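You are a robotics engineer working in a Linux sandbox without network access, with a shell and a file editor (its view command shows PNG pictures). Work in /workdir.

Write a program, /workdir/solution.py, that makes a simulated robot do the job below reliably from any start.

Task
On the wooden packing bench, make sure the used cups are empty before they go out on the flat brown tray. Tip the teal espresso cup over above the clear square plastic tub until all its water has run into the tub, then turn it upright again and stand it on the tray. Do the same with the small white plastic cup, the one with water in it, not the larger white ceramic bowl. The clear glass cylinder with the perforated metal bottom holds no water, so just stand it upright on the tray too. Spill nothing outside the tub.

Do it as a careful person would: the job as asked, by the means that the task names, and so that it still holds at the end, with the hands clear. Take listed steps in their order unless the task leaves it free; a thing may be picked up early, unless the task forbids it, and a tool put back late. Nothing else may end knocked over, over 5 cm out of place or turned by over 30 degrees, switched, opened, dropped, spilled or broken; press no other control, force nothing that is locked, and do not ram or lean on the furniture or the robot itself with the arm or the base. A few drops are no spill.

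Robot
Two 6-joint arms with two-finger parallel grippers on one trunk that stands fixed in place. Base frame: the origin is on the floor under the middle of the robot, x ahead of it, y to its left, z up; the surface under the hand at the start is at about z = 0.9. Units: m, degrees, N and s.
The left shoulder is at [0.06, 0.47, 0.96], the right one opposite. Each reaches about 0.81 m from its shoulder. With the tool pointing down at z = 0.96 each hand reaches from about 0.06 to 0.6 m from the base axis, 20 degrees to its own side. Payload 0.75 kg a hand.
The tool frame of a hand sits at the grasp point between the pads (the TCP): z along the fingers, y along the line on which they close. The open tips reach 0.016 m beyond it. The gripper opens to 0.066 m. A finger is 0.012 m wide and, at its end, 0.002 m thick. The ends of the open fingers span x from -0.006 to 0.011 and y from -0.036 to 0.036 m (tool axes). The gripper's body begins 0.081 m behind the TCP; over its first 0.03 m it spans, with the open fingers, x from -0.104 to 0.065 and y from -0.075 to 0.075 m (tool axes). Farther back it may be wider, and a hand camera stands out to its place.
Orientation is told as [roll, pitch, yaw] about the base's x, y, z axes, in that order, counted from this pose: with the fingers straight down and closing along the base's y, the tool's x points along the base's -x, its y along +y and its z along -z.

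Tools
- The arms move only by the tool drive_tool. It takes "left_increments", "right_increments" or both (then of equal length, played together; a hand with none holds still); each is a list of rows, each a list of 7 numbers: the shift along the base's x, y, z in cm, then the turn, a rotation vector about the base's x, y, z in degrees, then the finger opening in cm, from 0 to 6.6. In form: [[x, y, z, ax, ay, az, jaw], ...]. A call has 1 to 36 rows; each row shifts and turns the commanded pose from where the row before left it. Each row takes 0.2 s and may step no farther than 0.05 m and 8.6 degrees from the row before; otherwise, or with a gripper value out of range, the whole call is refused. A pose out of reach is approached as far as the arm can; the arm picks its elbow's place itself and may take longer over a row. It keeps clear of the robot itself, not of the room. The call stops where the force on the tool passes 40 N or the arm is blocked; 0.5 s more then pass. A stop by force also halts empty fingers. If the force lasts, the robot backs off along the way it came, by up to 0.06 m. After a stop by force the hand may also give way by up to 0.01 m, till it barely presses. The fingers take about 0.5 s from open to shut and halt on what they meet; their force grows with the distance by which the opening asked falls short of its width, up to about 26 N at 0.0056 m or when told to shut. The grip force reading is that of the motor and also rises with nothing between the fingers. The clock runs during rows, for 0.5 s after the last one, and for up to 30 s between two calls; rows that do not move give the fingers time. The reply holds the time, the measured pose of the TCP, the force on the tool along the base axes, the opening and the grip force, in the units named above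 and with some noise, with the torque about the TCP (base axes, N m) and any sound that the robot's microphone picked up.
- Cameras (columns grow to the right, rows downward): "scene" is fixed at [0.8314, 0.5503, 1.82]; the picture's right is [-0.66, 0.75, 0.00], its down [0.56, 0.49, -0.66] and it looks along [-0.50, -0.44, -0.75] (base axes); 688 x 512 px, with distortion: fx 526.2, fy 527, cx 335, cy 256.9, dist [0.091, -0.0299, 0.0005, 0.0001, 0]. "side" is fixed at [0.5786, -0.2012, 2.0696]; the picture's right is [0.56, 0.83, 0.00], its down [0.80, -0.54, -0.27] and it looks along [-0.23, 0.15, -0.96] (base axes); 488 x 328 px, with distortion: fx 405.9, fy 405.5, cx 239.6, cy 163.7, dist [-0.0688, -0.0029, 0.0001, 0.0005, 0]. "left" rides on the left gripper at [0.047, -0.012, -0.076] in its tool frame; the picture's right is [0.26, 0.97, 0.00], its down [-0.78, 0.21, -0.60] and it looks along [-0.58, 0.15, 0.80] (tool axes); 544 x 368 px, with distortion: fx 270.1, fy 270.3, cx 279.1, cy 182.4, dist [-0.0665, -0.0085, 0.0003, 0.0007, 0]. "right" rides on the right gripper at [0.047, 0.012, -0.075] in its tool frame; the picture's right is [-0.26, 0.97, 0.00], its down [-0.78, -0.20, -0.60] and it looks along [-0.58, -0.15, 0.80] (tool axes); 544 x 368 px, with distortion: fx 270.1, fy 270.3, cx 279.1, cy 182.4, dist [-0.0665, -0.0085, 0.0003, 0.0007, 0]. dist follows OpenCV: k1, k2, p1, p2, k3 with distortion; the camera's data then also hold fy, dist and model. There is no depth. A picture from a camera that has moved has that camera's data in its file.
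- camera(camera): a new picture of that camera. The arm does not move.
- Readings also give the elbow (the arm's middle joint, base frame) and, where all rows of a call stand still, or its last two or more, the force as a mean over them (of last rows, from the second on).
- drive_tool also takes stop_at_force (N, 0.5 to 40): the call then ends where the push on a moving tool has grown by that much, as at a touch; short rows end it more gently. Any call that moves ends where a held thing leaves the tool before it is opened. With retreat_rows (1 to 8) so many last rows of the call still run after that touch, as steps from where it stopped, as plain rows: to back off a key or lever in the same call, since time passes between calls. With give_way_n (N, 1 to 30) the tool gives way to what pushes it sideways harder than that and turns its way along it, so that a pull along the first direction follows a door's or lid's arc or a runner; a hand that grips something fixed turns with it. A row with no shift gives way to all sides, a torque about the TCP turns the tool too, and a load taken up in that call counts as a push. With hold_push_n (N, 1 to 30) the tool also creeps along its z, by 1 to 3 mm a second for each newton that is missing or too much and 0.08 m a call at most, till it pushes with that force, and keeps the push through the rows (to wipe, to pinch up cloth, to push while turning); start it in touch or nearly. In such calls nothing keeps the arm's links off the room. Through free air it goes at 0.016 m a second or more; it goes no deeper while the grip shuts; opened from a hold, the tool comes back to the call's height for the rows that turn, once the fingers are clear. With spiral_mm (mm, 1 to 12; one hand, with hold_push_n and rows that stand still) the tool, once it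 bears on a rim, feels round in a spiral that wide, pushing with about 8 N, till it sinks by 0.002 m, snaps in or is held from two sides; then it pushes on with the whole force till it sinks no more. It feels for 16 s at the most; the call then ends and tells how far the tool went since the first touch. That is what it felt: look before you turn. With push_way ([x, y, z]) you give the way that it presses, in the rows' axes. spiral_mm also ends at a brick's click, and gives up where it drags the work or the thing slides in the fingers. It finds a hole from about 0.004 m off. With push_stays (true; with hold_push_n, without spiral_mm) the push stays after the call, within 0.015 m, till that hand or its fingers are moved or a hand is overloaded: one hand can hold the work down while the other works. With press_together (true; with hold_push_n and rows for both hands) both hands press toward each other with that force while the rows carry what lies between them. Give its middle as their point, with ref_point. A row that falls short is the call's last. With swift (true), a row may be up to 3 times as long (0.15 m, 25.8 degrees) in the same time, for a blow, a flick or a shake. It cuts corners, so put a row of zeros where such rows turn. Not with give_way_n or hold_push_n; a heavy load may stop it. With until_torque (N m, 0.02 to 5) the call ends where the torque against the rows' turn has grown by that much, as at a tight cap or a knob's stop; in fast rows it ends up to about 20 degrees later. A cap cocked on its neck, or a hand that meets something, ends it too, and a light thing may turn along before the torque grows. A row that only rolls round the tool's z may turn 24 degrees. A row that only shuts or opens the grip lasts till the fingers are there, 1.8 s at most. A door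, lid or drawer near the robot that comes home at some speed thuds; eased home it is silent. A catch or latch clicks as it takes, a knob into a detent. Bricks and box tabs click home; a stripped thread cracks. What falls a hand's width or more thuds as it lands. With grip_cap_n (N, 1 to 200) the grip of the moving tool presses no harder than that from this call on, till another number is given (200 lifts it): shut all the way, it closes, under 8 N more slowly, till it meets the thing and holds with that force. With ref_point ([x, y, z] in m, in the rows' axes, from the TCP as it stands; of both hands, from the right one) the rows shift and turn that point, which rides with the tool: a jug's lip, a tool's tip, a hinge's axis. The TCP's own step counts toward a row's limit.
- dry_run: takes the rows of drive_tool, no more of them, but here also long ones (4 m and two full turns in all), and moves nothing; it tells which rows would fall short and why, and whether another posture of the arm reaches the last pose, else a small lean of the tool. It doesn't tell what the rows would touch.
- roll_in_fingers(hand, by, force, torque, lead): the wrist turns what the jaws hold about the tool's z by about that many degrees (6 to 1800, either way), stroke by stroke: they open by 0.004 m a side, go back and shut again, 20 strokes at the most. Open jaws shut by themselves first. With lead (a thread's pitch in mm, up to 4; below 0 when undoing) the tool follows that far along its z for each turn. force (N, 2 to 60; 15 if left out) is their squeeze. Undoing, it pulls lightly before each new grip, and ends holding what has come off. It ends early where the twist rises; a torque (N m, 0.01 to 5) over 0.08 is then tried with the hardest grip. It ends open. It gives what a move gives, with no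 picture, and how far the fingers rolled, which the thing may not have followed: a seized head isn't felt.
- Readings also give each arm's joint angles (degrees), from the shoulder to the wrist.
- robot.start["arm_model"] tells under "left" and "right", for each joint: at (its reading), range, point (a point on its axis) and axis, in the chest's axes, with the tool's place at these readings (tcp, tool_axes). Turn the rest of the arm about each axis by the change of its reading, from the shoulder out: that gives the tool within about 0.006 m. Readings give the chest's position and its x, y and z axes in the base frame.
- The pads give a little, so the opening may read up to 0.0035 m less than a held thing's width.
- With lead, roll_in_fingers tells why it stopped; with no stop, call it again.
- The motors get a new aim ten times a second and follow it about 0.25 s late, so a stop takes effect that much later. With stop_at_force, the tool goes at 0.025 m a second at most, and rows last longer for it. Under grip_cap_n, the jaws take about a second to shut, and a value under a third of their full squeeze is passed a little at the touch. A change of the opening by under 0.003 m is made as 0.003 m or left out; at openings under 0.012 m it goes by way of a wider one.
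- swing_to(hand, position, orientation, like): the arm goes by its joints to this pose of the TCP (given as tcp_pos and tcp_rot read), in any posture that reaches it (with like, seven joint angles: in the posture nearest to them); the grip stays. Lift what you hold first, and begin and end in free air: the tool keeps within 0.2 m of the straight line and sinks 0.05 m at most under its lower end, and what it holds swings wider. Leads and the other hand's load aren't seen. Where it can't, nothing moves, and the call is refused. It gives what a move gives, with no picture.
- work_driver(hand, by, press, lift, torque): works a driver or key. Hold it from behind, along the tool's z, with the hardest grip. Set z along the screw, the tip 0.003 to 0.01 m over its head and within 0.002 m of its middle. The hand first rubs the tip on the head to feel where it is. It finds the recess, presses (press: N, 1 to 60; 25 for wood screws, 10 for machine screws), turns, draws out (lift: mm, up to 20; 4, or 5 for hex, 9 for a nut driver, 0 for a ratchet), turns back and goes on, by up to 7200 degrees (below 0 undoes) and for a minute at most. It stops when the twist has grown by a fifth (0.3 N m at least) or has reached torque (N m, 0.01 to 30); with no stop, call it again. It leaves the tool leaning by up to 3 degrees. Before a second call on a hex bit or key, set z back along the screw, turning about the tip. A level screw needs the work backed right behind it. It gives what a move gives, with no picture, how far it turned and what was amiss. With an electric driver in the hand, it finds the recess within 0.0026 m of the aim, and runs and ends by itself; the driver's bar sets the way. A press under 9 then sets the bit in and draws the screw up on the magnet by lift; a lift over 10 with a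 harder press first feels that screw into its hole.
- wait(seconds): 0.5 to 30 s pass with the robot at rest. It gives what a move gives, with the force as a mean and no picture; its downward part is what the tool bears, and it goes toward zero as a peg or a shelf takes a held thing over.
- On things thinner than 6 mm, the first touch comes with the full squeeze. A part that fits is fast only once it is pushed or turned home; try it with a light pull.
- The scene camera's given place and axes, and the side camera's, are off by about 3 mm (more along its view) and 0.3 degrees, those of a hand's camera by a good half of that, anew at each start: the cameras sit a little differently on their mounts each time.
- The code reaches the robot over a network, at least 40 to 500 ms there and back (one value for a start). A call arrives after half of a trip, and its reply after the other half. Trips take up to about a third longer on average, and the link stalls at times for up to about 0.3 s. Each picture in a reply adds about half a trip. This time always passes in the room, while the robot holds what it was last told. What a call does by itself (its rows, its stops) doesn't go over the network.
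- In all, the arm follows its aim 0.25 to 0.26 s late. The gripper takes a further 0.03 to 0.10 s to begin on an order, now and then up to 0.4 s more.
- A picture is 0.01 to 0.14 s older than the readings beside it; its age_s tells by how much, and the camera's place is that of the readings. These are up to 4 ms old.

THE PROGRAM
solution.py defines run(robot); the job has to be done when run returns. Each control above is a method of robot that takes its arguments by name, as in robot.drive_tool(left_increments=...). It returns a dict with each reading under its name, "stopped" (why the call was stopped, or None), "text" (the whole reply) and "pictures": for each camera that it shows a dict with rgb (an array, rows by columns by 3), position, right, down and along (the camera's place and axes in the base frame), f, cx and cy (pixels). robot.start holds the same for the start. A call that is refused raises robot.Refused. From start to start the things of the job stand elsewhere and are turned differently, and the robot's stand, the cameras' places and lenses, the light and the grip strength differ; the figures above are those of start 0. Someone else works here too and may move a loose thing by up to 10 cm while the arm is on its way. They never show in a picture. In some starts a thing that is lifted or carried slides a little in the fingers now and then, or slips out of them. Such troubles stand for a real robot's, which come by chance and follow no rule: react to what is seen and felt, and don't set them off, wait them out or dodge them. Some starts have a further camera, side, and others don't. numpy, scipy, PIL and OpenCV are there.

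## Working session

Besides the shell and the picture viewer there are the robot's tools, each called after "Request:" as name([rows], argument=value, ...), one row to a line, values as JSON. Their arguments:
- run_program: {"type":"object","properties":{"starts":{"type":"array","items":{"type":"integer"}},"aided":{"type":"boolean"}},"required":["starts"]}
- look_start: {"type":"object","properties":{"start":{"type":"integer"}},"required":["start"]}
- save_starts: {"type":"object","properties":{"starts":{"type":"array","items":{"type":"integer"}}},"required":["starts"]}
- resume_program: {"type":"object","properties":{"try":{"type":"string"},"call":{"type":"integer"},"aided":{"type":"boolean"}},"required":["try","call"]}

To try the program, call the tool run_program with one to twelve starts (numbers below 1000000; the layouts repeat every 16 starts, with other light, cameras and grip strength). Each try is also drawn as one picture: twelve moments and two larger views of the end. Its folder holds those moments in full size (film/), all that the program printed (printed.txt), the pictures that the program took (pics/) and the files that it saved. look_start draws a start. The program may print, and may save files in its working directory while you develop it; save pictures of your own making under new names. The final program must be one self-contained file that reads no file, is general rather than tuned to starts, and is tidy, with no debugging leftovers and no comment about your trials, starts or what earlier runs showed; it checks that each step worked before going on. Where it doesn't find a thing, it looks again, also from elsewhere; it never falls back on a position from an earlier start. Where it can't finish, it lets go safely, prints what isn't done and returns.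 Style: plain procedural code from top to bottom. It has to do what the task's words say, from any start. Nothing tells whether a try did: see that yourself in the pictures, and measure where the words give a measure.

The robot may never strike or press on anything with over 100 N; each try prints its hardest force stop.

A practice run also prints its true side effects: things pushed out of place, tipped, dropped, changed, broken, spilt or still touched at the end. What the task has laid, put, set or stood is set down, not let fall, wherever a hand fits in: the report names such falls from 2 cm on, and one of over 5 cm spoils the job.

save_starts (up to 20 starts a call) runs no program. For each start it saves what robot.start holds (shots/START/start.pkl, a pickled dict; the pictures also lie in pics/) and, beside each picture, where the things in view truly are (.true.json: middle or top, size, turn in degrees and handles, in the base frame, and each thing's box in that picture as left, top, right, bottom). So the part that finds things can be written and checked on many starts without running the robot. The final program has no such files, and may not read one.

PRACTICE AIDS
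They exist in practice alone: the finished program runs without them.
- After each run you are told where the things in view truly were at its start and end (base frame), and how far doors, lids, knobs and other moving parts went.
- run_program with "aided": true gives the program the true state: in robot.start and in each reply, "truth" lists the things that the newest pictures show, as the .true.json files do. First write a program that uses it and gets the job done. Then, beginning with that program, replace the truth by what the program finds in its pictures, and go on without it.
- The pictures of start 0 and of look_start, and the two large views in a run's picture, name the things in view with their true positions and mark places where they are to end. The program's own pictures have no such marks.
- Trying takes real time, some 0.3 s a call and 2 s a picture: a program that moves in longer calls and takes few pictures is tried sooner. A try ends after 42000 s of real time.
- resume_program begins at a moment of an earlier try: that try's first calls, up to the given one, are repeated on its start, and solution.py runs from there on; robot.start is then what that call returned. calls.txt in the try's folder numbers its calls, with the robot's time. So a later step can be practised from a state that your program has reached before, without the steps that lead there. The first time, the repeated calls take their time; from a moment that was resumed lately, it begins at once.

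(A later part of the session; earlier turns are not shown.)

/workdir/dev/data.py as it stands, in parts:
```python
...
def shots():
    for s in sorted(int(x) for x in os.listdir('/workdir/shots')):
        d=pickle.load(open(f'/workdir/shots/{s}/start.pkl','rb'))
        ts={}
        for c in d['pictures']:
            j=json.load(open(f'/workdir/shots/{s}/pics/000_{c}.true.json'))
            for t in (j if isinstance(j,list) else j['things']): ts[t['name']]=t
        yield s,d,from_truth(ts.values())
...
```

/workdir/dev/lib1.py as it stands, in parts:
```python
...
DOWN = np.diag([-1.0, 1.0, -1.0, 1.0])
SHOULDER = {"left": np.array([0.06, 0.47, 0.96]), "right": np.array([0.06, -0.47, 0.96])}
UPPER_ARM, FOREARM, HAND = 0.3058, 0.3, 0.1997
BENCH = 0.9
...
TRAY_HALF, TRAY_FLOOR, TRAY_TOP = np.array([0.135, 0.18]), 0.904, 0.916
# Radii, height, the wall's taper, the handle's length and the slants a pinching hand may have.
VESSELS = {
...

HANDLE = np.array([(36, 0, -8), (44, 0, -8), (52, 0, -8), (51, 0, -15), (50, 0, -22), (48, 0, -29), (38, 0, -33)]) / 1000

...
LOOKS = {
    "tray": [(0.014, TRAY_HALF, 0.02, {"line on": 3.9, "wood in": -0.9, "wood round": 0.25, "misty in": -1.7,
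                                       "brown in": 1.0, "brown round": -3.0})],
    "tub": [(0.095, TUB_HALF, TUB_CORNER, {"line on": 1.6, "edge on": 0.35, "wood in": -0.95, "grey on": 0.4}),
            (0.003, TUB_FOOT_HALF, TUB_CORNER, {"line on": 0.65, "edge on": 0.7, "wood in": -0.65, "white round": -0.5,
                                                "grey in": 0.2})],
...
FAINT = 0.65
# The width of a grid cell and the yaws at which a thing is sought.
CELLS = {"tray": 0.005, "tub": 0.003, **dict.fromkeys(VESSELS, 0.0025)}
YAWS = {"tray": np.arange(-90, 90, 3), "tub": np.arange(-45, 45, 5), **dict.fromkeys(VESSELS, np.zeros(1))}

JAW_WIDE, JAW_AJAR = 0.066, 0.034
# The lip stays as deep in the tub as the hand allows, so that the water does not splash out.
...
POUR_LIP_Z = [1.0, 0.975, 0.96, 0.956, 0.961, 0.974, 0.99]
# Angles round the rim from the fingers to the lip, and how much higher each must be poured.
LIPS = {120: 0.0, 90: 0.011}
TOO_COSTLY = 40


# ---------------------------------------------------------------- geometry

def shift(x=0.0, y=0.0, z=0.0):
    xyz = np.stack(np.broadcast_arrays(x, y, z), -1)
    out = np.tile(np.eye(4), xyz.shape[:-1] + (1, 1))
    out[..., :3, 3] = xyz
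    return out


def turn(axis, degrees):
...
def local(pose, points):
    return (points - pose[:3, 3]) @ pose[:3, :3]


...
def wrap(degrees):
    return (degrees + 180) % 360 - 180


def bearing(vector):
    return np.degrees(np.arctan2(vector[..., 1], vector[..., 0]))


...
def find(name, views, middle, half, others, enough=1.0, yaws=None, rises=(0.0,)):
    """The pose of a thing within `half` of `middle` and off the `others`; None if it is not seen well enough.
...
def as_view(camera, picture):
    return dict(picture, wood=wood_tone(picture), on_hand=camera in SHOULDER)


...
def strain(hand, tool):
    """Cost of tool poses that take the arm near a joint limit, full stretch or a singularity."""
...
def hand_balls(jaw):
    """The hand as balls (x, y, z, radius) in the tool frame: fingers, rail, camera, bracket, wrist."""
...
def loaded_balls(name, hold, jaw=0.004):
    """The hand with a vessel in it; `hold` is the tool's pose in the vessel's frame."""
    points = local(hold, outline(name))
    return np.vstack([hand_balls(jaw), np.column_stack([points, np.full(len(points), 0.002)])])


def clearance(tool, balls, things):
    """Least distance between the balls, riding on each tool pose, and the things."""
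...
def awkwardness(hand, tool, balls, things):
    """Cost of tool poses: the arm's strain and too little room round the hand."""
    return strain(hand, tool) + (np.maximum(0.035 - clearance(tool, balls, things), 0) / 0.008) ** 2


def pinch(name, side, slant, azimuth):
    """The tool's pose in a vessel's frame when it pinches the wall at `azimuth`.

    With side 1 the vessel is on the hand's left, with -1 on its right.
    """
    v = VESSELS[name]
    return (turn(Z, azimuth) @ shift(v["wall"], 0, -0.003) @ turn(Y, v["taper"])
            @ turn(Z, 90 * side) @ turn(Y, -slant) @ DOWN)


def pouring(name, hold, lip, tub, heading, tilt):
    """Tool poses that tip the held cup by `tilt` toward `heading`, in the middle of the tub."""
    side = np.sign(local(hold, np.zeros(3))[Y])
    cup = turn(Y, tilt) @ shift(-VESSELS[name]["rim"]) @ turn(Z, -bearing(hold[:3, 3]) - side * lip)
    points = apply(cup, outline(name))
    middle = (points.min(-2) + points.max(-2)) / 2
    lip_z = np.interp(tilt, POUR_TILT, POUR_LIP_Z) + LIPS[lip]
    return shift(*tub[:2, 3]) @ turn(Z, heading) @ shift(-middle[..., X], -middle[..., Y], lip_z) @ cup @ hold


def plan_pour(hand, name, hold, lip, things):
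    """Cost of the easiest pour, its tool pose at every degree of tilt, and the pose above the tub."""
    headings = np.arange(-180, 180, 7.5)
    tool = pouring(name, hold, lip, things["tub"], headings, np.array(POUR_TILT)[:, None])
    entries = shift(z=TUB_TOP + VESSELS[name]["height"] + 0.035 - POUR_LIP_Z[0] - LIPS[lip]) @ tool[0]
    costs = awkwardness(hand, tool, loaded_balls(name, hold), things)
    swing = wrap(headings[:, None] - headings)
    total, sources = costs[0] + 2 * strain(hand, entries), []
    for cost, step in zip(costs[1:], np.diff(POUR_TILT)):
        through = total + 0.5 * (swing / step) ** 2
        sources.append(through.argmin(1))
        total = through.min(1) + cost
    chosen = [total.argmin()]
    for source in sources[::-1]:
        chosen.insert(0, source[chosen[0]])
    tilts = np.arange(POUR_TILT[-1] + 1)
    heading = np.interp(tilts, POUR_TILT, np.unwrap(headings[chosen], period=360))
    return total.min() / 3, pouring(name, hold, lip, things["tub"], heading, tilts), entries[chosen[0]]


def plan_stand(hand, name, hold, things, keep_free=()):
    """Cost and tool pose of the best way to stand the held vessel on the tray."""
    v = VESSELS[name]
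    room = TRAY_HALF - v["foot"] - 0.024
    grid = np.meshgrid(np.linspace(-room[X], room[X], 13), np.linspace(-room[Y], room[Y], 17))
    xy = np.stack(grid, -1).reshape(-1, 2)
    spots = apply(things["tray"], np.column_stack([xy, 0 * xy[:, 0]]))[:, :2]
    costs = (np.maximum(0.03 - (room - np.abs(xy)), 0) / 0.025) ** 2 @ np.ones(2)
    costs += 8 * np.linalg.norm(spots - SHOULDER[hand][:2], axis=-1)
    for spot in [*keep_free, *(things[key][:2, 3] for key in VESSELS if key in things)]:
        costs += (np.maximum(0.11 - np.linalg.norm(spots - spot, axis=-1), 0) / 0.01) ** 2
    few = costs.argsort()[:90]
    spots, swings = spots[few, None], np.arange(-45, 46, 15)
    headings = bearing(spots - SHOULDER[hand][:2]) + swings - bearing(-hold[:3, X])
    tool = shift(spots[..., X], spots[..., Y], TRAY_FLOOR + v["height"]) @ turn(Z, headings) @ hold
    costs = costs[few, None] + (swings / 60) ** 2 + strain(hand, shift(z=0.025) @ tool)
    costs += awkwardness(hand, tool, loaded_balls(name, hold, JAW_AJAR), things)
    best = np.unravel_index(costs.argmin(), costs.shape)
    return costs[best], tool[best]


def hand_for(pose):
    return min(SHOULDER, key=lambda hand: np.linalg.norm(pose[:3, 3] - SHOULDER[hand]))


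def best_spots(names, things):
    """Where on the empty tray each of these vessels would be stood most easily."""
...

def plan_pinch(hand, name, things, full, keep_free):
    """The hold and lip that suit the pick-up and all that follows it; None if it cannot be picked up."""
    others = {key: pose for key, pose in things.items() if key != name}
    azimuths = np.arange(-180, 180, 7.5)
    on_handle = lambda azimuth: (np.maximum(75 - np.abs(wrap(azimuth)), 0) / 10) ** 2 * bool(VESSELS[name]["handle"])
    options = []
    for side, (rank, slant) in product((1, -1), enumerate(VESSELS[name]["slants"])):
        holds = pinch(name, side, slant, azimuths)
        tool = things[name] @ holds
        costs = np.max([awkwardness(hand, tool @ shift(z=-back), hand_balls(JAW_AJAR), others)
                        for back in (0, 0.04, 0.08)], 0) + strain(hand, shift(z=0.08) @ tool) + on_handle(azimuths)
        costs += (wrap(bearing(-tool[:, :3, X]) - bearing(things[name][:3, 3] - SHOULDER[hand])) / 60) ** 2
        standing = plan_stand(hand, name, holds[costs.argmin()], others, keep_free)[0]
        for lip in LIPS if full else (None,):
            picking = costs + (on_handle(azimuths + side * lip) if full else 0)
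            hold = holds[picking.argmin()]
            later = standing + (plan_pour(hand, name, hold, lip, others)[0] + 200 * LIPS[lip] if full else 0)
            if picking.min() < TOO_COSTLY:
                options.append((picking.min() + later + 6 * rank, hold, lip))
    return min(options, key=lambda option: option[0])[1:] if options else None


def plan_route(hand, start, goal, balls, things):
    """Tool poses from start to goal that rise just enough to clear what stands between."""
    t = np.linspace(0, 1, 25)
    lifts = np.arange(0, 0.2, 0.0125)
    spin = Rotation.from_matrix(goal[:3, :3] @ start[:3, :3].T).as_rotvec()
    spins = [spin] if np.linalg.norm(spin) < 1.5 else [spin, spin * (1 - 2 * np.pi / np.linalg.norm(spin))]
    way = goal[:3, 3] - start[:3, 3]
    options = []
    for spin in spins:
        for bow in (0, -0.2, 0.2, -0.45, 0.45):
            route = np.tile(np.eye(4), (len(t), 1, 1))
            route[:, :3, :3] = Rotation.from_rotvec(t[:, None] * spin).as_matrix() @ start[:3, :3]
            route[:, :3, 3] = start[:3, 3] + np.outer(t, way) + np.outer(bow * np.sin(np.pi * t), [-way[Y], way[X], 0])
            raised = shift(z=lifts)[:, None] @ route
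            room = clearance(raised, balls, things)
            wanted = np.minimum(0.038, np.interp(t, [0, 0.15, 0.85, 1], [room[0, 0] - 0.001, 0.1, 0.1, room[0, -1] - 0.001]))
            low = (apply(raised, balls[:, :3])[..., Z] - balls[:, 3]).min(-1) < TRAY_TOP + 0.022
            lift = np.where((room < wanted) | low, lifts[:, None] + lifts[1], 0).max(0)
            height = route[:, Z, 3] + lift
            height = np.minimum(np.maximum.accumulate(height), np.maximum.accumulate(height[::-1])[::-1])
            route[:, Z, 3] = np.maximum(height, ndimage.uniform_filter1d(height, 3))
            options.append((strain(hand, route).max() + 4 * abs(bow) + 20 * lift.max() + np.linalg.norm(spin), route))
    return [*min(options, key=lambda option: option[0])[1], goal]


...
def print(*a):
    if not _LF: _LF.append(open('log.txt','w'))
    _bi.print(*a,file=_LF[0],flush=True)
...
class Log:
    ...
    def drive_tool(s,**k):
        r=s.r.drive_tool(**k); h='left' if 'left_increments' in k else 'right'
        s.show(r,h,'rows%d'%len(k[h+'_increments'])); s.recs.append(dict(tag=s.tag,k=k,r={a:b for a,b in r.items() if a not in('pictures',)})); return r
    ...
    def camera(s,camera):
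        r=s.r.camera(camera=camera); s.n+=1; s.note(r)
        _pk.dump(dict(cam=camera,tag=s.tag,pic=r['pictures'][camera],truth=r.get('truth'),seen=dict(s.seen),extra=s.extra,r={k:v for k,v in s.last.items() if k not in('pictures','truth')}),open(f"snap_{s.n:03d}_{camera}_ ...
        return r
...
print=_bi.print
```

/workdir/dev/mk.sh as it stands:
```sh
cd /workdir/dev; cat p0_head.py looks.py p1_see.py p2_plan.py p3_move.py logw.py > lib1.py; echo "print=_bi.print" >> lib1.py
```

View /workdir/dev/m1.png

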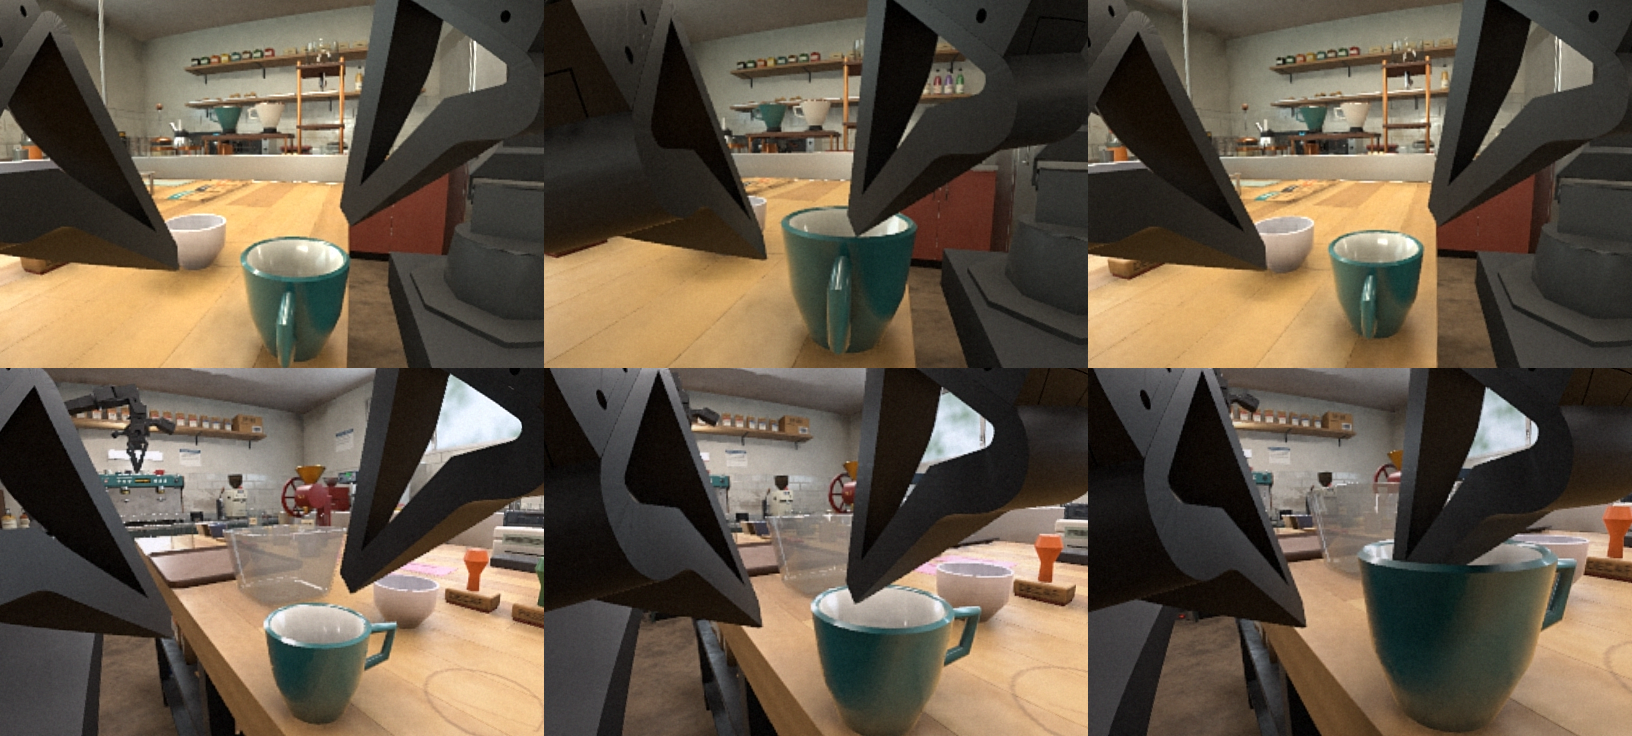

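```bash
cd /workdir/dev && mkdir -p old && cp p0_head.py p1_see.py p2_plan.py p3_move.py p4_steps.py logw.py mock.py old/ && cp ../solution.py old/solution_aided.py
python3 - <<'E'
import re
s=open('p0_head.py').read()
a=s.index('# Radii, height'); b=s.index('HANDLE =')
s=s[:a]+'''# Radii, height, the wall's taper and the handle's length; how deep and at which slants the hand pinches
# the wall, and how far it opens for that.
VESSELS = {
    "espresso cup": dict(rim=0.0305, wall=0.028, foot=0.022, height=0.056, taper=8, handle=0.027,
                         depth=0.003, slants=(30, 40), ajar=0.034),
    "white cup": dict(rim=0.032, wall=0.031, foot=0.024, height=0.045, taper=0, handle=0,
                      depth=0.003, slants=(30, 40), ajar=0.034),
    "glass": dict(rim=0.035, wall=0.034, foot=0.035, height=0.085, taper=0, handle=0,
                  depth=0.009, slants=(10, 30), ajar=0.042),
}
CUPS = ("espresso cup", "white cup")
'''+s[b:]
a=s.index('JAW_WIDE, JAW_AJAR'); b=s.index('# Angles round the rim')
s=s[:a]+'''# The heights at which a vessel may seem to stand to a hand whose own height is read inexactly.
RISES = {**dict.fromkeys(CUPS, np.arange(-0.018, 0.019, 0.003)), "glass": np.array([-0.006, 0, 0.006])}
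# Where the left hand goes to look round: x, y, yaw. The right hand's places mirror these.
LOOKOUTS = [(0.31, 0.6, -45), (0.33, 0.33, -35), (0.33, 0.25, 45)]

# The cup's tilts in a pour and the height of its lip: above the tub at first, then inside it.
POUR_TILT = [20, 48, 62, 75, 90, 108]
POUR_LIP_Z = [1.075, 0.972, 0.966, 0.971, 0.984, 1.0]
TILTS = np.arange(POUR_TILT[0], POUR_TILT[-1] + 1, 2)
'''+s[b:]
s=s.replace('TOO_COSTLY = 40\n','TOO_COSTLY = 40\n# How far the soft arm hangs below its command.\nSAG = 0.012\n')
s=s.replace("# The width of a grid cell and the yaws at which a thing is sought.","# The width of a grid cell and the yaws at which a thing is sought.")
open('p0_head.py','w').write(s)

s=open('p2_plan.py').read()
s=s.replace('''    return (turn(Z, azimuth) @ shift(v["wall"], 0, -0.003) @ turn(Y, v["taper"])
            @ turn(Z, 90 * side) @ turn(Y, -slant) @ DOWN)''','''    return (turn(Z, azimuth) @ shift(v["wall"], 0, -v["depth"]) @ turn(Y, v["taper"])
            @ turn(Z, 90 * side) @ shift(0.003) @ turn(Y, -slant) @ DOWN)''')
a=s.index('def plan_pour'); b=s.index('def plan_stand')
s=s[:a]+'''def plan_pour(hand, name, hold, lip, things):
    """Cost of the easiest pour and its tool poses, one for each of the TILTS."""
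    headings = np.arange(-180, 180, 7.5)
    tool = pouring(name, hold, lip, things["tub"], headings, np.array(POUR_TILT)[:, None])
    costs = awkwardness(hand, tool, loaded_balls(name, hold), things) + strain(hand, shift(z=0.035) @ tool)
    swing = wrap(headings[:, None] - headings)
    total, sources = 2 * costs[0], []
    for cost, step in zip(costs[1:], np.diff(POUR_TILT)):
        through = total + (swing / step) ** 2
        sources.append(through.argmin(1))
        total = through.min(1) + cost
    chosen = [total.argmin()]
    for source in sources[::-1]:
        chosen.insert(0, source[chosen[0]])
    heading = np.interp(TILTS, POUR_TILT, np.unwrap(headings[chosen], period=360))
    return total.min() / 4, pouring(name, hold, lip, things["tub"], heading, TILTS)


'''+s[b:]
s=s.replace('loaded_balls(name, hold, JAW_AJAR)','loaded_balls(name, hold, v["ajar"])')
a=s.index('def plan_pinch'); b=s.index('def plan_route')
s=s[:a]+'''def plan_pinch(hand, name, things, full, keep_free, failed):
    """The hold and lip that suit the pick-up and all that follows it; None if it cannot be picked up.

    `failed` are the hand's headings at which a pinch has gone wrong.
    """
    v = VESSELS[name]
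    others = {key: pose for key, pose in things.items() if key != name}
    azimuths = np.arange(-180, 180, 7.5)
    options = []
    for side, (rank, slant) in product((1, -1), enumerate(v["slants"])):
        holds = pinch(name, side, slant, azimuths)
        tool = things[name] @ holds
        headings = bearing(-tool[:, :3, X])
        costs = np.max([awkwardness(hand, tool @ shift(z=-back), hand_balls(v["ajar"]), others)
                        for back in (0, 0.035, 0.07)], 0) + strain(hand, shift(z=0.08) @ tool)
        costs += (wrap(headings - bearing(things[name][:3, 3] - SHOULDER[hand])) / 60) ** 2
        costs += on_handle(name, azimuths) + sum(8 * (np.abs(wrap(headings - other)) < 20) for other in failed)
        standing = plan_stand(hand, name, holds[costs.argmin()], others, keep_free)[0]
        for lip in LIPS if full else (None,):
            picking = costs + (on_handle(name, azimuths + side * lip) if full else 0)
            hold = holds[picking.argmin()]
            later = standing + (plan_pour(hand, name, hold, lip, others)[0] + 200 * LIPS[lip] if full else 0)
            if picking.min() < TOO_COSTLY:
                options.append((picking.min() + later + 10 * rank, hold, lip))
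    return min(options, key=lambda option: option[0])[1:] if options else None


'''+s[b:]
s=s.replace('''def pouring(''','''def on_handle(name, azimuths):
    """Cost of pinching or pouring at these places round the rim."""
    return (np.maximum(75 - np.abs(wrap(azimuths)), 0) / 10) ** 2 * bool(VESSELS[name]["handle"])


def pouring(''')
s=s.replace('room = clearance(raised, balls, things)','room = clearance(shift(z=-0.02) @ raised, balls, things)').replace('wanted = np.minimum(0.038,','wanted = np.minimum(0.033,')
open('p2_plan.py','w').write(s)
E
cat > p3_move.py <<'E'
# ---------------------------------------------------------------- moving

def tool_pose(job, hand):
    pose = shift(*job["reading"][hand + "_tcp_pos"])
    pose[:3, :3] = Rotation.from_euler("xyz", job["reading"][hand + "_tcp_rot"], degrees=True).as_matrix()
    return pose @ DOWN


def holding(job, hand):
    return 0.0008 < job["reading"][hand + "_finger_gap"] < 0.012


def queue(job, hand, steps):
    """Add steps of (shift in m, rotation vector in degrees) to the rows that `play` will send."""
    job["rows"] += [[*(100 * step[:3]).tolist(), *step[3:].tolist(), 100 * job["jaw"][hand]] for step in steps]


def play(job, hand):
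    """Run the queued rows; True if they all ran."""
    rows, job["rows"], job["views"] = job["rows"], [], {}
    for first in range(0, len(rows), 36):
        job["reading"] = job["robot"].drive_tool(**{hand + "_increments": rows[first:first + 36]})
        if job["reading"]["stopped"] or "out of reach" in job["reading"]["text"]:
            job["aim"][hand] = tool_pose(job, hand)
            job["jaw"][hand] = 0.0 if holding(job, hand) else min(job["reading"][hand + "_finger_gap"], 0.066)
            return False
    return True


def follow(job, hand, route, speed, spin=42):
    """Queue a smooth move through `route`, at most `speed` m/s and `spin` degrees/s on each leg."""
    route = np.array([job["aim"][hand], *route])
    places, turns = route[:, :3, 3], Rotation.from_matrix(route[:, :3, :3])
    seconds = np.maximum(np.linalg.norm(np.diff(places, axis=0), axis=1) / speed,
                         np.degrees((turns[1:] * turns[:-1].inv()).magnitude()) / spin)
    clock = np.concatenate([[0], np.cumsum(seconds + 1e-6)])
    ticks = np.pad(np.linspace(0, clock[-1], int(np.ceil(clock[-1] / 0.2)) + 1), 1, mode="edge")
    places = np.stack([np.interp(ticks, clock, axis) for axis in places.T], 1)
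    places = ndimage.uniform_filter1d(places, 3, axis=0, mode="nearest")
    turns = Rotation.from_matrix(ndimage.uniform_filter1d(Slerp(clock, turns)(ticks).as_matrix(), 3, axis=0, mode="nearest"))
    queue(job, hand, np.hstack([np.diff(places, axis=0), (turns[1:] * turns[:-1].inv()).as_rotvec(degrees=True)]))
    job["aim"][hand] = route[-1]


def set_jaw(job, hand, opening):
    """Queue a row for the arm to come to rest, then one for the fingers."""
    queue(job, hand, np.zeros((1, 6)))
    job["jaw"][hand] = opening
    queue(job, hand, np.zeros((1, 6)))


def travel(job, hand, goal):
    """Go to a tool pose, over whatever stands between; True if the hand got there."""
    grip = job["grip"]
    balls = loaded_balls(grip["name"], grip["hold"]) if grip else hand_balls(job["jaw"][hand])
    follow(job, hand, plan_route(hand, job["aim"][hand], goal, balls, job["things"]), 0.2 if grip else 0.24)
    return play(job, hand)


def withdraw(job, hand, name):
    """Open the fingers and draw them up and back from a vessel's wall."""
    set_jaw(job, hand, VESSELS[name]["ajar"])
    above = shift(z=0.05) @ job["aim"][hand]
    follow(job, hand, [above, above @ shift(z=-0.045)], 0.14)
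    return play(job, hand)


def go_home(job, hand):
    for _ in range(3):
        if np.allclose(job["aim"][hand], job["home"][hand]) or travel(job, hand, job["home"][hand]):
            return


# ---------------------------------------------------------------- keeping track of things

def look(job, camera):
    """What a camera shows now; one picture serves until the robot moves again."""
    if camera not in job["views"]:
        job["views"][camera] = as_view(camera, job["robot"].camera(camera=camera)["pictures"][camera])
    return job["views"][camera]


def sight(job, name, cameras, reach=0.13, enough=1.0, yaws=None, rises=(0.0,)):
    """Seek a thing within `reach` of its noted place, or all over the bench, and note where it is."""
    things = job["things"]
    middle, half = (things[name][:2, 3], (reach, reach)) if name in things else ((0.45, 0), (0.21, 0.66))
    others = {key: pose for key, pose in things.items() if key != name}
    found = find(name, [look(job, camera) for camera in cameras], middle, half, others, enough, yaws, rises)
    if found is not None:
        things[name] = found
    return found is not None


def sight_closely(job, name, hand):
    """Measure a vessel just under the hand with that hand's camera."""
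    return sight(job, name, [hand], 0.035, 0.85, rises=RISES[name])


def sight_again(job, name):
    """Follow the tub or the tray, which the arm may partly hide."""
    yaws = bearing(job["things"][name][:3, X]) + np.diff(YAWS[name][:2]) * np.arange(-2, 3)
    return sight(job, name, job["fixed"], enough=0.8, yaws=yaws)


def survey(job, name, hands):
    return sight(job, name, job["fixed"]) or (name in VESSELS and sight(job, name, [*job["fixed"], *hands]))


def search(job, name, hands):
    """Seek a thing, moving the hands between looks so that they see and hide other places."""
    if survey(job, name, hands):
        return True
    for (x, y, yaw), hand in product(LOOKOUTS, hands):
        side, aim = np.sign(SHOULDER[hand][Y]), job["aim"][hand]
        goal = shift(x, side * y, 1.13) @ turn(Z, side * yaw) @ DOWN
        if job["grip"]:
            swing = bearing(goal[:3, 3] - SHOULDER[hand]) - bearing(aim[:3, 3] - SHOULDER[hand])
            goal[:3, :3] = (turn(Z, swing) @ aim)[:3, :3]
        follow(job, hand, [shift(z=np.clip(1.06 - aim[Z, 3], 0, 0.05)) @ aim], 0.14)
        travel(job, hand, goal)
        if survey(job, name, hands):
            return True
    return False


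def displacement(job, name, hand):
    """How far the tub or the tray is from its noted place, as a vector; infinite if that is unknown."""
    before, here = job["things"][name], job["aim"][hand]
    found = sight_again(job, name) or (search(job, name, [hand]) and travel(job, hand, here))
    offset = (job["things"][name] - before)[:3, 3]
    if name == "tray" and np.linalg.norm(offset) > 0.03:
        for key in job["stood"]:
            job["things"][key] = job["things"][name] @ np.linalg.inv(before) @ job["things"][key]
    return offset if found else np.full(3, np.inf)


def on_tray(job, name):
    spot = local(job["things"]["tray"], job["things"][name][:3, 3])[:2]
    return (np.abs(spot) < TRAY_HALF - VESSELS[name]["foot"] + 0.005).all()


E
cat > p4_steps.py <<'E'
# ---------------------------------------------------------------- steps

def keep_free(job, name):
    """The spots on the tray that the vessels still to come should get."""
    later = list(VESSELS)[list(VESSELS).index(name) + 1:]
    return best_spots([key for key in later if key in job["things"] and key not in job["stood"]], job["things"])


def close_in(job, name, hand, hold):
    """Pinch a vessel as planned. Returns "held", "moved" if the plan is out of date, or "failed"."""
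    things = job["things"]
    planned = dict(things)
    job["jaw"][hand] = VESSELS[name]["ajar"]
    if not travel(job, hand, planned[name] @ hold @ shift(z=-0.065)):
        withdraw(job, hand, name)
        search(job, name, [hand])
        return "failed"
    if not sight_closely(job, name, hand):
        search(job, name, [hand])
        return "moved" if np.linalg.norm((things[name] - planned[name])[:2, 3]) > 0.03 else "failed"
    offset = (things[name] - planned[name])[:3, 3]
    twist = wrap(bearing(things[name][:3, X]) - bearing(planned[name][:3, X])) if VESSELS[name]["handle"] else 0
    tub_moved = name in job["full"] and sight_again(job, "tub") and np.linalg.norm((things["tub"] - planned["tub"])[:2, 3]) > 0.025
    if np.linalg.norm(offset[:2]) > 0.025 or abs(twist) > 25 or tub_moved:
        return "moved"
    grasp = shift(*offset) @ planned[name] @ hold
    follow(job, hand, [shift(z=0.022) @ grasp @ shift(z=-0.01), grasp], 0.08)
    set_jaw(job, hand, 0.0)
    if play(job, hand) and holding(job, hand) and job["reading"][hand + "_finger_gap"] < 0.007:
        return "held"
    withdraw(job, hand, name)
    search(job, name, [hand])
    return "failed"


def pick_up(job, name):
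    """Take a vessel by its wall and note the grip; True if it is held."""
    failed = []
    for _ in range(8):
        hand = hand_for(job["things"][name])
        for other in SHOULDER.keys() - {hand}:
            go_home(job, other)
        plan = plan_pinch(hand, name, job["things"], name in job["full"], keep_free(job, name), failed)
        if plan is None:
            return False
        hold, lip = plan
        heading = bearing(-(job["things"][name] @ hold)[:3, X])
        outcome = close_in(job, name, hand, hold)
        if outcome == "held":
            level = shift(z=job["things"].pop(name)[Z, 3] - BENCH - VESSELS[name]["height"])
            job["grip"] = dict(name=name, hand=hand, hold=hold, lip=lip, level=level, origin=job["aim"][hand])
            return True
        if outcome == "failed":
            failed.append(heading)
    return False


def tilt_of(tool, hold):
    return np.degrees(np.arccos(np.clip((tool @ np.linalg.inv(hold))[Z, Z], -1, 1)))


def pour(job):
    """Tip the held cup right over in the tub; True if that worked. Its way back upright is left queued."""
    name, hand, hold, lip, level = (job["grip"][key] for key in ("name", "hand", "hold", "lip", "level"))
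    for _ in range(5):
        path = level @ shift(z=SAG) @ plan_pour(hand, name, hold, lip, job["things"])[1]
        arrived = travel(job, hand, path[0])
        if not holding(job, hand):
            return False
        offset = displacement(job, "tub", hand)
        if not arrived or np.linalg.norm(offset) > 0.025:
            continue
        path = shift(*offset) @ path
        follow(job, hand, path, 0.12, np.where((TILTS > 40) & (TILTS <= 80), 26, 42))
        queue(job, hand, np.zeros((2, 6)))
        play(job, hand)
        if not holding(job, hand):
            return False
        tilt = tilt_of(tool_pose(job, hand), hold)
        way_back = shift(z=np.maximum(POUR_LIP_Z[-1] - np.interp(TILTS, POUR_TILT, POUR_LIP_Z), 0)) @ path
        follow(job, hand, way_back[TILTS <= max(tilt, TILTS[0])][::-1], 0.2)
        if tilt > 98:
            return True
    return False


def set_down(job, tool):
    """Lower the held vessel from just above `tool` and let go; True if it is then seen standing."""
    name, hand, hold = (job["grip"][key] for key in ("name", "hand", "hold"))
    follow(job, hand, [shift(z=-0.004) @ tool], 0.06)
    withdraw(job, hand, name)
    if holding(job, hand):
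        return False
    job["grip"], job["things"][name] = None, tool @ np.linalg.inv(hold)
    return sight_closely(job, name, hand) or search(job, name, [hand])


def stand(job):
    """Stand the held vessel on the tray; True if it is seen standing there."""
    name, hand, hold, level = (job["grip"][key] for key in ("name", "hand", "hold", "level"))
    for _ in range(5):
        tool = level @ plan_stand(hand, name, hold, job["things"], keep_free(job, name))[1]
        arrived = travel(job, hand, shift(z=0.035) @ tool)
        if not holding(job, hand):
            return False
        if np.linalg.norm(displacement(job, "tray", hand)) < 0.02 and arrived and holding(job, hand):
            if set_down(job, tool):
                return on_tray(job, name)
            if not job["grip"]:
                return False
            level = shift(z=0.006) @ level
    return False


def let_go(job):
    """Free the hand: put a held vessel back where it was taken, or note where it slipped out."""
    name, hand, hold, origin = (job["grip"][key] for key in ("name", "hand", "hold", "origin"))
    for _ in range(4):
        if job["grip"] and holding(job, hand) and travel(job, hand, shift(z=0.035) @ origin):
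            set_down(job, origin)
    if job["grip"] and not holding(job, hand):
        job["grip"], job["things"][name] = None, tool_pose(job, hand) @ np.linalg.inv(hold)
        withdraw(job, hand, name)


def put_away(job, name):
    """Empty a vessel if it holds water and stand it on the tray, taking it anew if that goes wrong."""
    for _ in range(4):
        if not pick_up(job, name):
            return
        hand = job["grip"]["hand"]
        if name in job["full"] and pour(job):
            job["full"].remove(name)
        if name not in job["full"] and stand(job):
            job["stood"].append(name)
            return
        if job["grip"]:
            let_go(job)
        if job["grip"] or not search(job, name, [hand]):
            return


def check_tray(job):
    """Look whether everything still stands on the tray, and strike off what does not."""
    displacement(job, "tray", "left")
    for name in list(job["stood"]):
        if not ((sight(job, name, job["fixed"], 0.03, 0.75) or search(job, name, SHOULDER)) and on_tray(job, name)):
            job["stood"].remove(name)


def run(robot):
    job = dict(robot=robot, reading=robot.start, rows=[], jaw=dict.fromkeys(SHOULDER, 0.066), grip=None,
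               things={}, full=list(CUPS), stood=[])
    job["views"] = {camera: as_view(camera, picture) for camera, picture in robot.start["pictures"].items()}
    job["fixed"] = [camera for camera in job["views"] if camera not in SHOULDER]
    job["home"] = {hand: tool_pose(job, hand) for hand in SHOULDER}
    job["aim"] = dict(job["home"])

    for name in LOOKS:
        if not search(job, name, SHOULDER):
            print(f"The {name} was not found.")
    for _ in range(2):
        for name in VESSELS:
            needed = {name, "tray", "tub"} if name in job["full"] else {name, "tray"}
            if name not in job["stood"] and needed <= job["things"].keys() and not job["grip"]:
                put_away(job, name)
        for hand in SHOULDER:
            go_home(job, hand)
        if job["stood"]:
            check_tray(job)
        if len(job["stood"]) == len(VESSELS):
            break
    for hand in SHOULDER:
        go_home(job, hand)

    for name in job["full"]:
        print(f"Not done: the {name} has not been emptied into the tub.")
    for name in VESSELS:
        if name not in job["stood"]:
            print(f"Not done: the {name} is not seen standing on the tray.")
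E
sh mk.sh; cat > tp.py <<'E'
from data import *
from lib1 import *
import sys,time
S=[int(a) for a in sys.argv[1:]] or range(16)
def reach(h,T): return np.linalg.norm(T[...,:3,3]-HAND*T[...,:3,2]-SHOULDER[h],axis=-1).max()
for s,d,W in shots():
    if s not in S: continue
    t0=time.time(); out=[]
    todo=list(VESSELS)
    for n in VESSELS:
        todo.remove(n); h=hand_for(W[n]); full=n!='glass'; kf=best_spots(todo,W)
        hold,lip=plan_pinch(h,n,W,full,kf,[]); O={k:v for k,v in W.items() if k!=n}; G=W[n]@hold
        sl=np.degrees(np.arccos(-hold[2,2])); txt=f"{n[:3]} sl{sl:.0f} r{reach(h,G@shift(z=-.065)):.2f} c{clearance(G,hand_balls(.034),O)*1e3:.0f}"
        if full:
            c,path=plan_pour(h,n,hold,lip,O); txt+=f" pour{lip} {c:.0f} r{reach(h,shift(z=.03)@path):.3f} c{clearance(path,loaded_balls(n,hold),O).min()*1e3:.0f}"
        c,P=plan_stand(h,n,hold,O,kf); W[n]=P@np.linalg.inv(hold)
        m=TRAY_HALF-abs(local(W['tray'],W[n][:3,3])[:2])-VESSELS[n]['foot']
        out.append(txt+f" stand {c:.0f} r{reach(h,shift(z=.05)@P):.3f} c{clearance(P,loaded_balls(n,hold,.034),O)*1e3:.0f} m{m.min()*1e3:.0f}")
    print(s,' | '.join(out),'%.1fs'%(time.time()-t0))
E
python3 tp.py
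```

```text
0 esp sl41 r0.47 c35 pour120 13 r0.593 c24 stand 7 r0.557 c32 m57 | whi sl40 r0.31 c69 pour120 6 r0.581 c30 stand 5 r0.521 c33 m38 | gla sl10 r0.42 c326 stand 3 r0.410 c95 m49 0.2s
1 esp sl41 r0.40 c34 pour120 6 r0.589 c26 stand 5 r0.526 c40 m54 | whi sl40 r0.39 c57 pour120 3 r0.570 c31 stand 5 r0.452 c39 m53 | gla sl10 r0.46 c333 stand 4 r0.546 c121 m49 0.2s
2 esp sl31 r0.36 c89 pour120 2 r0.545 c26 stand 5 r0.524 c48 m54 | whi sl30 r0.38 c38 pour120 1 r0.540 c25 stand 4 r0.462 c36 m53 | gla sl10 r0.52 c265 stand 4 r0.523 c103 m49 0.2s
3 esp sl31 r0.33 c99 pour90 6 r0.572 c22 stand 18 r0.573 c12 m57 | whi sl30 r0.44 c76 pour120 9 r0.583 c25 stand 5 r0.510 c41 m38 | gla sl10 r0.42 c309 stand 4 r0.524 c112 m49 0.2s
4 esp sl41 r0.29 c93 pour120 6 r0.582 c25 stand 5 r0.526 c50 m54 | whi sl40 r0.40 c63 pour120 3 r0.570 c30 stand 5 r0.487 c38 m53 | gla sl10 r0.51 c276 stand 4 r0.546 c90 m49 0.2s
5 esp sl31 r0.27 c106 pour90 3 r0.547 c23 stand 5 r0.535 c39 m68 | whi sl30 r0.39 c36 pour120 2 r0.552 c25 stand 4 r0.444 c38 m40 | gla sl10 r0.41 c284 stand 4 r0.523 c93 m49 0.2s
6 esp sl31 r0.27 c81 pour120 2 r0.542 c26 stand 4 r0.496 c52 m57 | whi sl30 r0.32 c37 pour120 1 r0.519 c25 stand 4 r0.454 c40 m53 | gla sl10 r0.35 c333 stand 4 r0.496 c90 m49 0.2s
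7 esp sl41 r0.26 c128 pour90 16 r0.595 c24 stand 53 r0.589 c-11 m24 | whi sl40 r0.38 c64 pour120 13 r0.591 c31 stand 8 r0.550 c32 m24 | gla sl10 r0.41 c242 stand 3 r0.422 c122 m49 0.2s
8 esp sl31 r0.29 c33 pour120 3 r0.549 c24 stand 5 r0.529 c38 m57 | whi sl30 r0.27 c34 pour120 1 r0.529 c25 stand 4 r0.492 c36 m53 | gla sl10 r0.37 c324 stand 3 r0.464 c88 m49 0.2s
9 esp sl31 r0.31 c112 pour120 2 r0.552 c27 stand 8 r0.562 c38 m41 | whi sl30 r0.44 c33 pour120 1 r0.541 c25 stand 5 r0.522 c37 m38 | gla sl10 r0.49 c326 stand 4 r0.524 c96 m49 0.2s
10 esp sl31 r0.27 c97 pour120 2 r0.535 c25 stand 4 r0.505 c60 m58 | whi sl30 r0.36 c45 pour120 1 r0.503 c25 stand 4 r0.454 c36 m53 | gla sl10 r0.50 c296 stand 4 r0.521 c88 m49 0.2s
11 esp sl41 r0.44 c35 pour120 9 r0.587 c24 stand 8 r0.557 c27 m57 | whi sl40 r0.31 c64 pour120 4 r0.575 c31 stand 5 r0.517 c33 m38 | gla sl10 r0.35 c281 stand 3 r0.410 c95 m49 0.2s
12 esp sl31 r0.28 c129 pour120 2 r0.547 c26 stand 5 r0.529 c38 m57 | whi sl30 r0.33 c34 pour120 1 r0.529 c25 stand 4 r0.492 c43 m53 | gla sl10 r0.38 c245 stand 3 r0.464 c88 m49 0.2s
13 esp sl31 r0.31 c92 pour120 5 r0.567 c22 stand 6 r0.545 c38 m69 | whi sl30 r0.43 c50 pour120 1 r0.548 c25 stand 4 r0.453 c39 m53 | gla sl10 r0.49 c207 stand 6 r0.555 c97 m37 0.2s
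14 esp sl31 r0.33 c55 pour120 2 r0.542 c24 stand 5 r0.527 c68 m57 | whi sl30 r0.38 c38 pour120 1 r0.519 c25 stand 4 r0.479 c41 m53 | gla sl10 r0.45 c248 stand 4 r0.523 c88 m49 0.2s
15 esp sl41 r0.32 c62 pour120 3 r0.566 c27 stand 8 r0.551 c46 m24 | whi sl30 r0.42 c37 pour120 10 r0.583 c25 stand 7 r0.549 c39 m24 | gla sl10 r0.38 c255 stand 3 r0.410 c123 m49 0.2s
```

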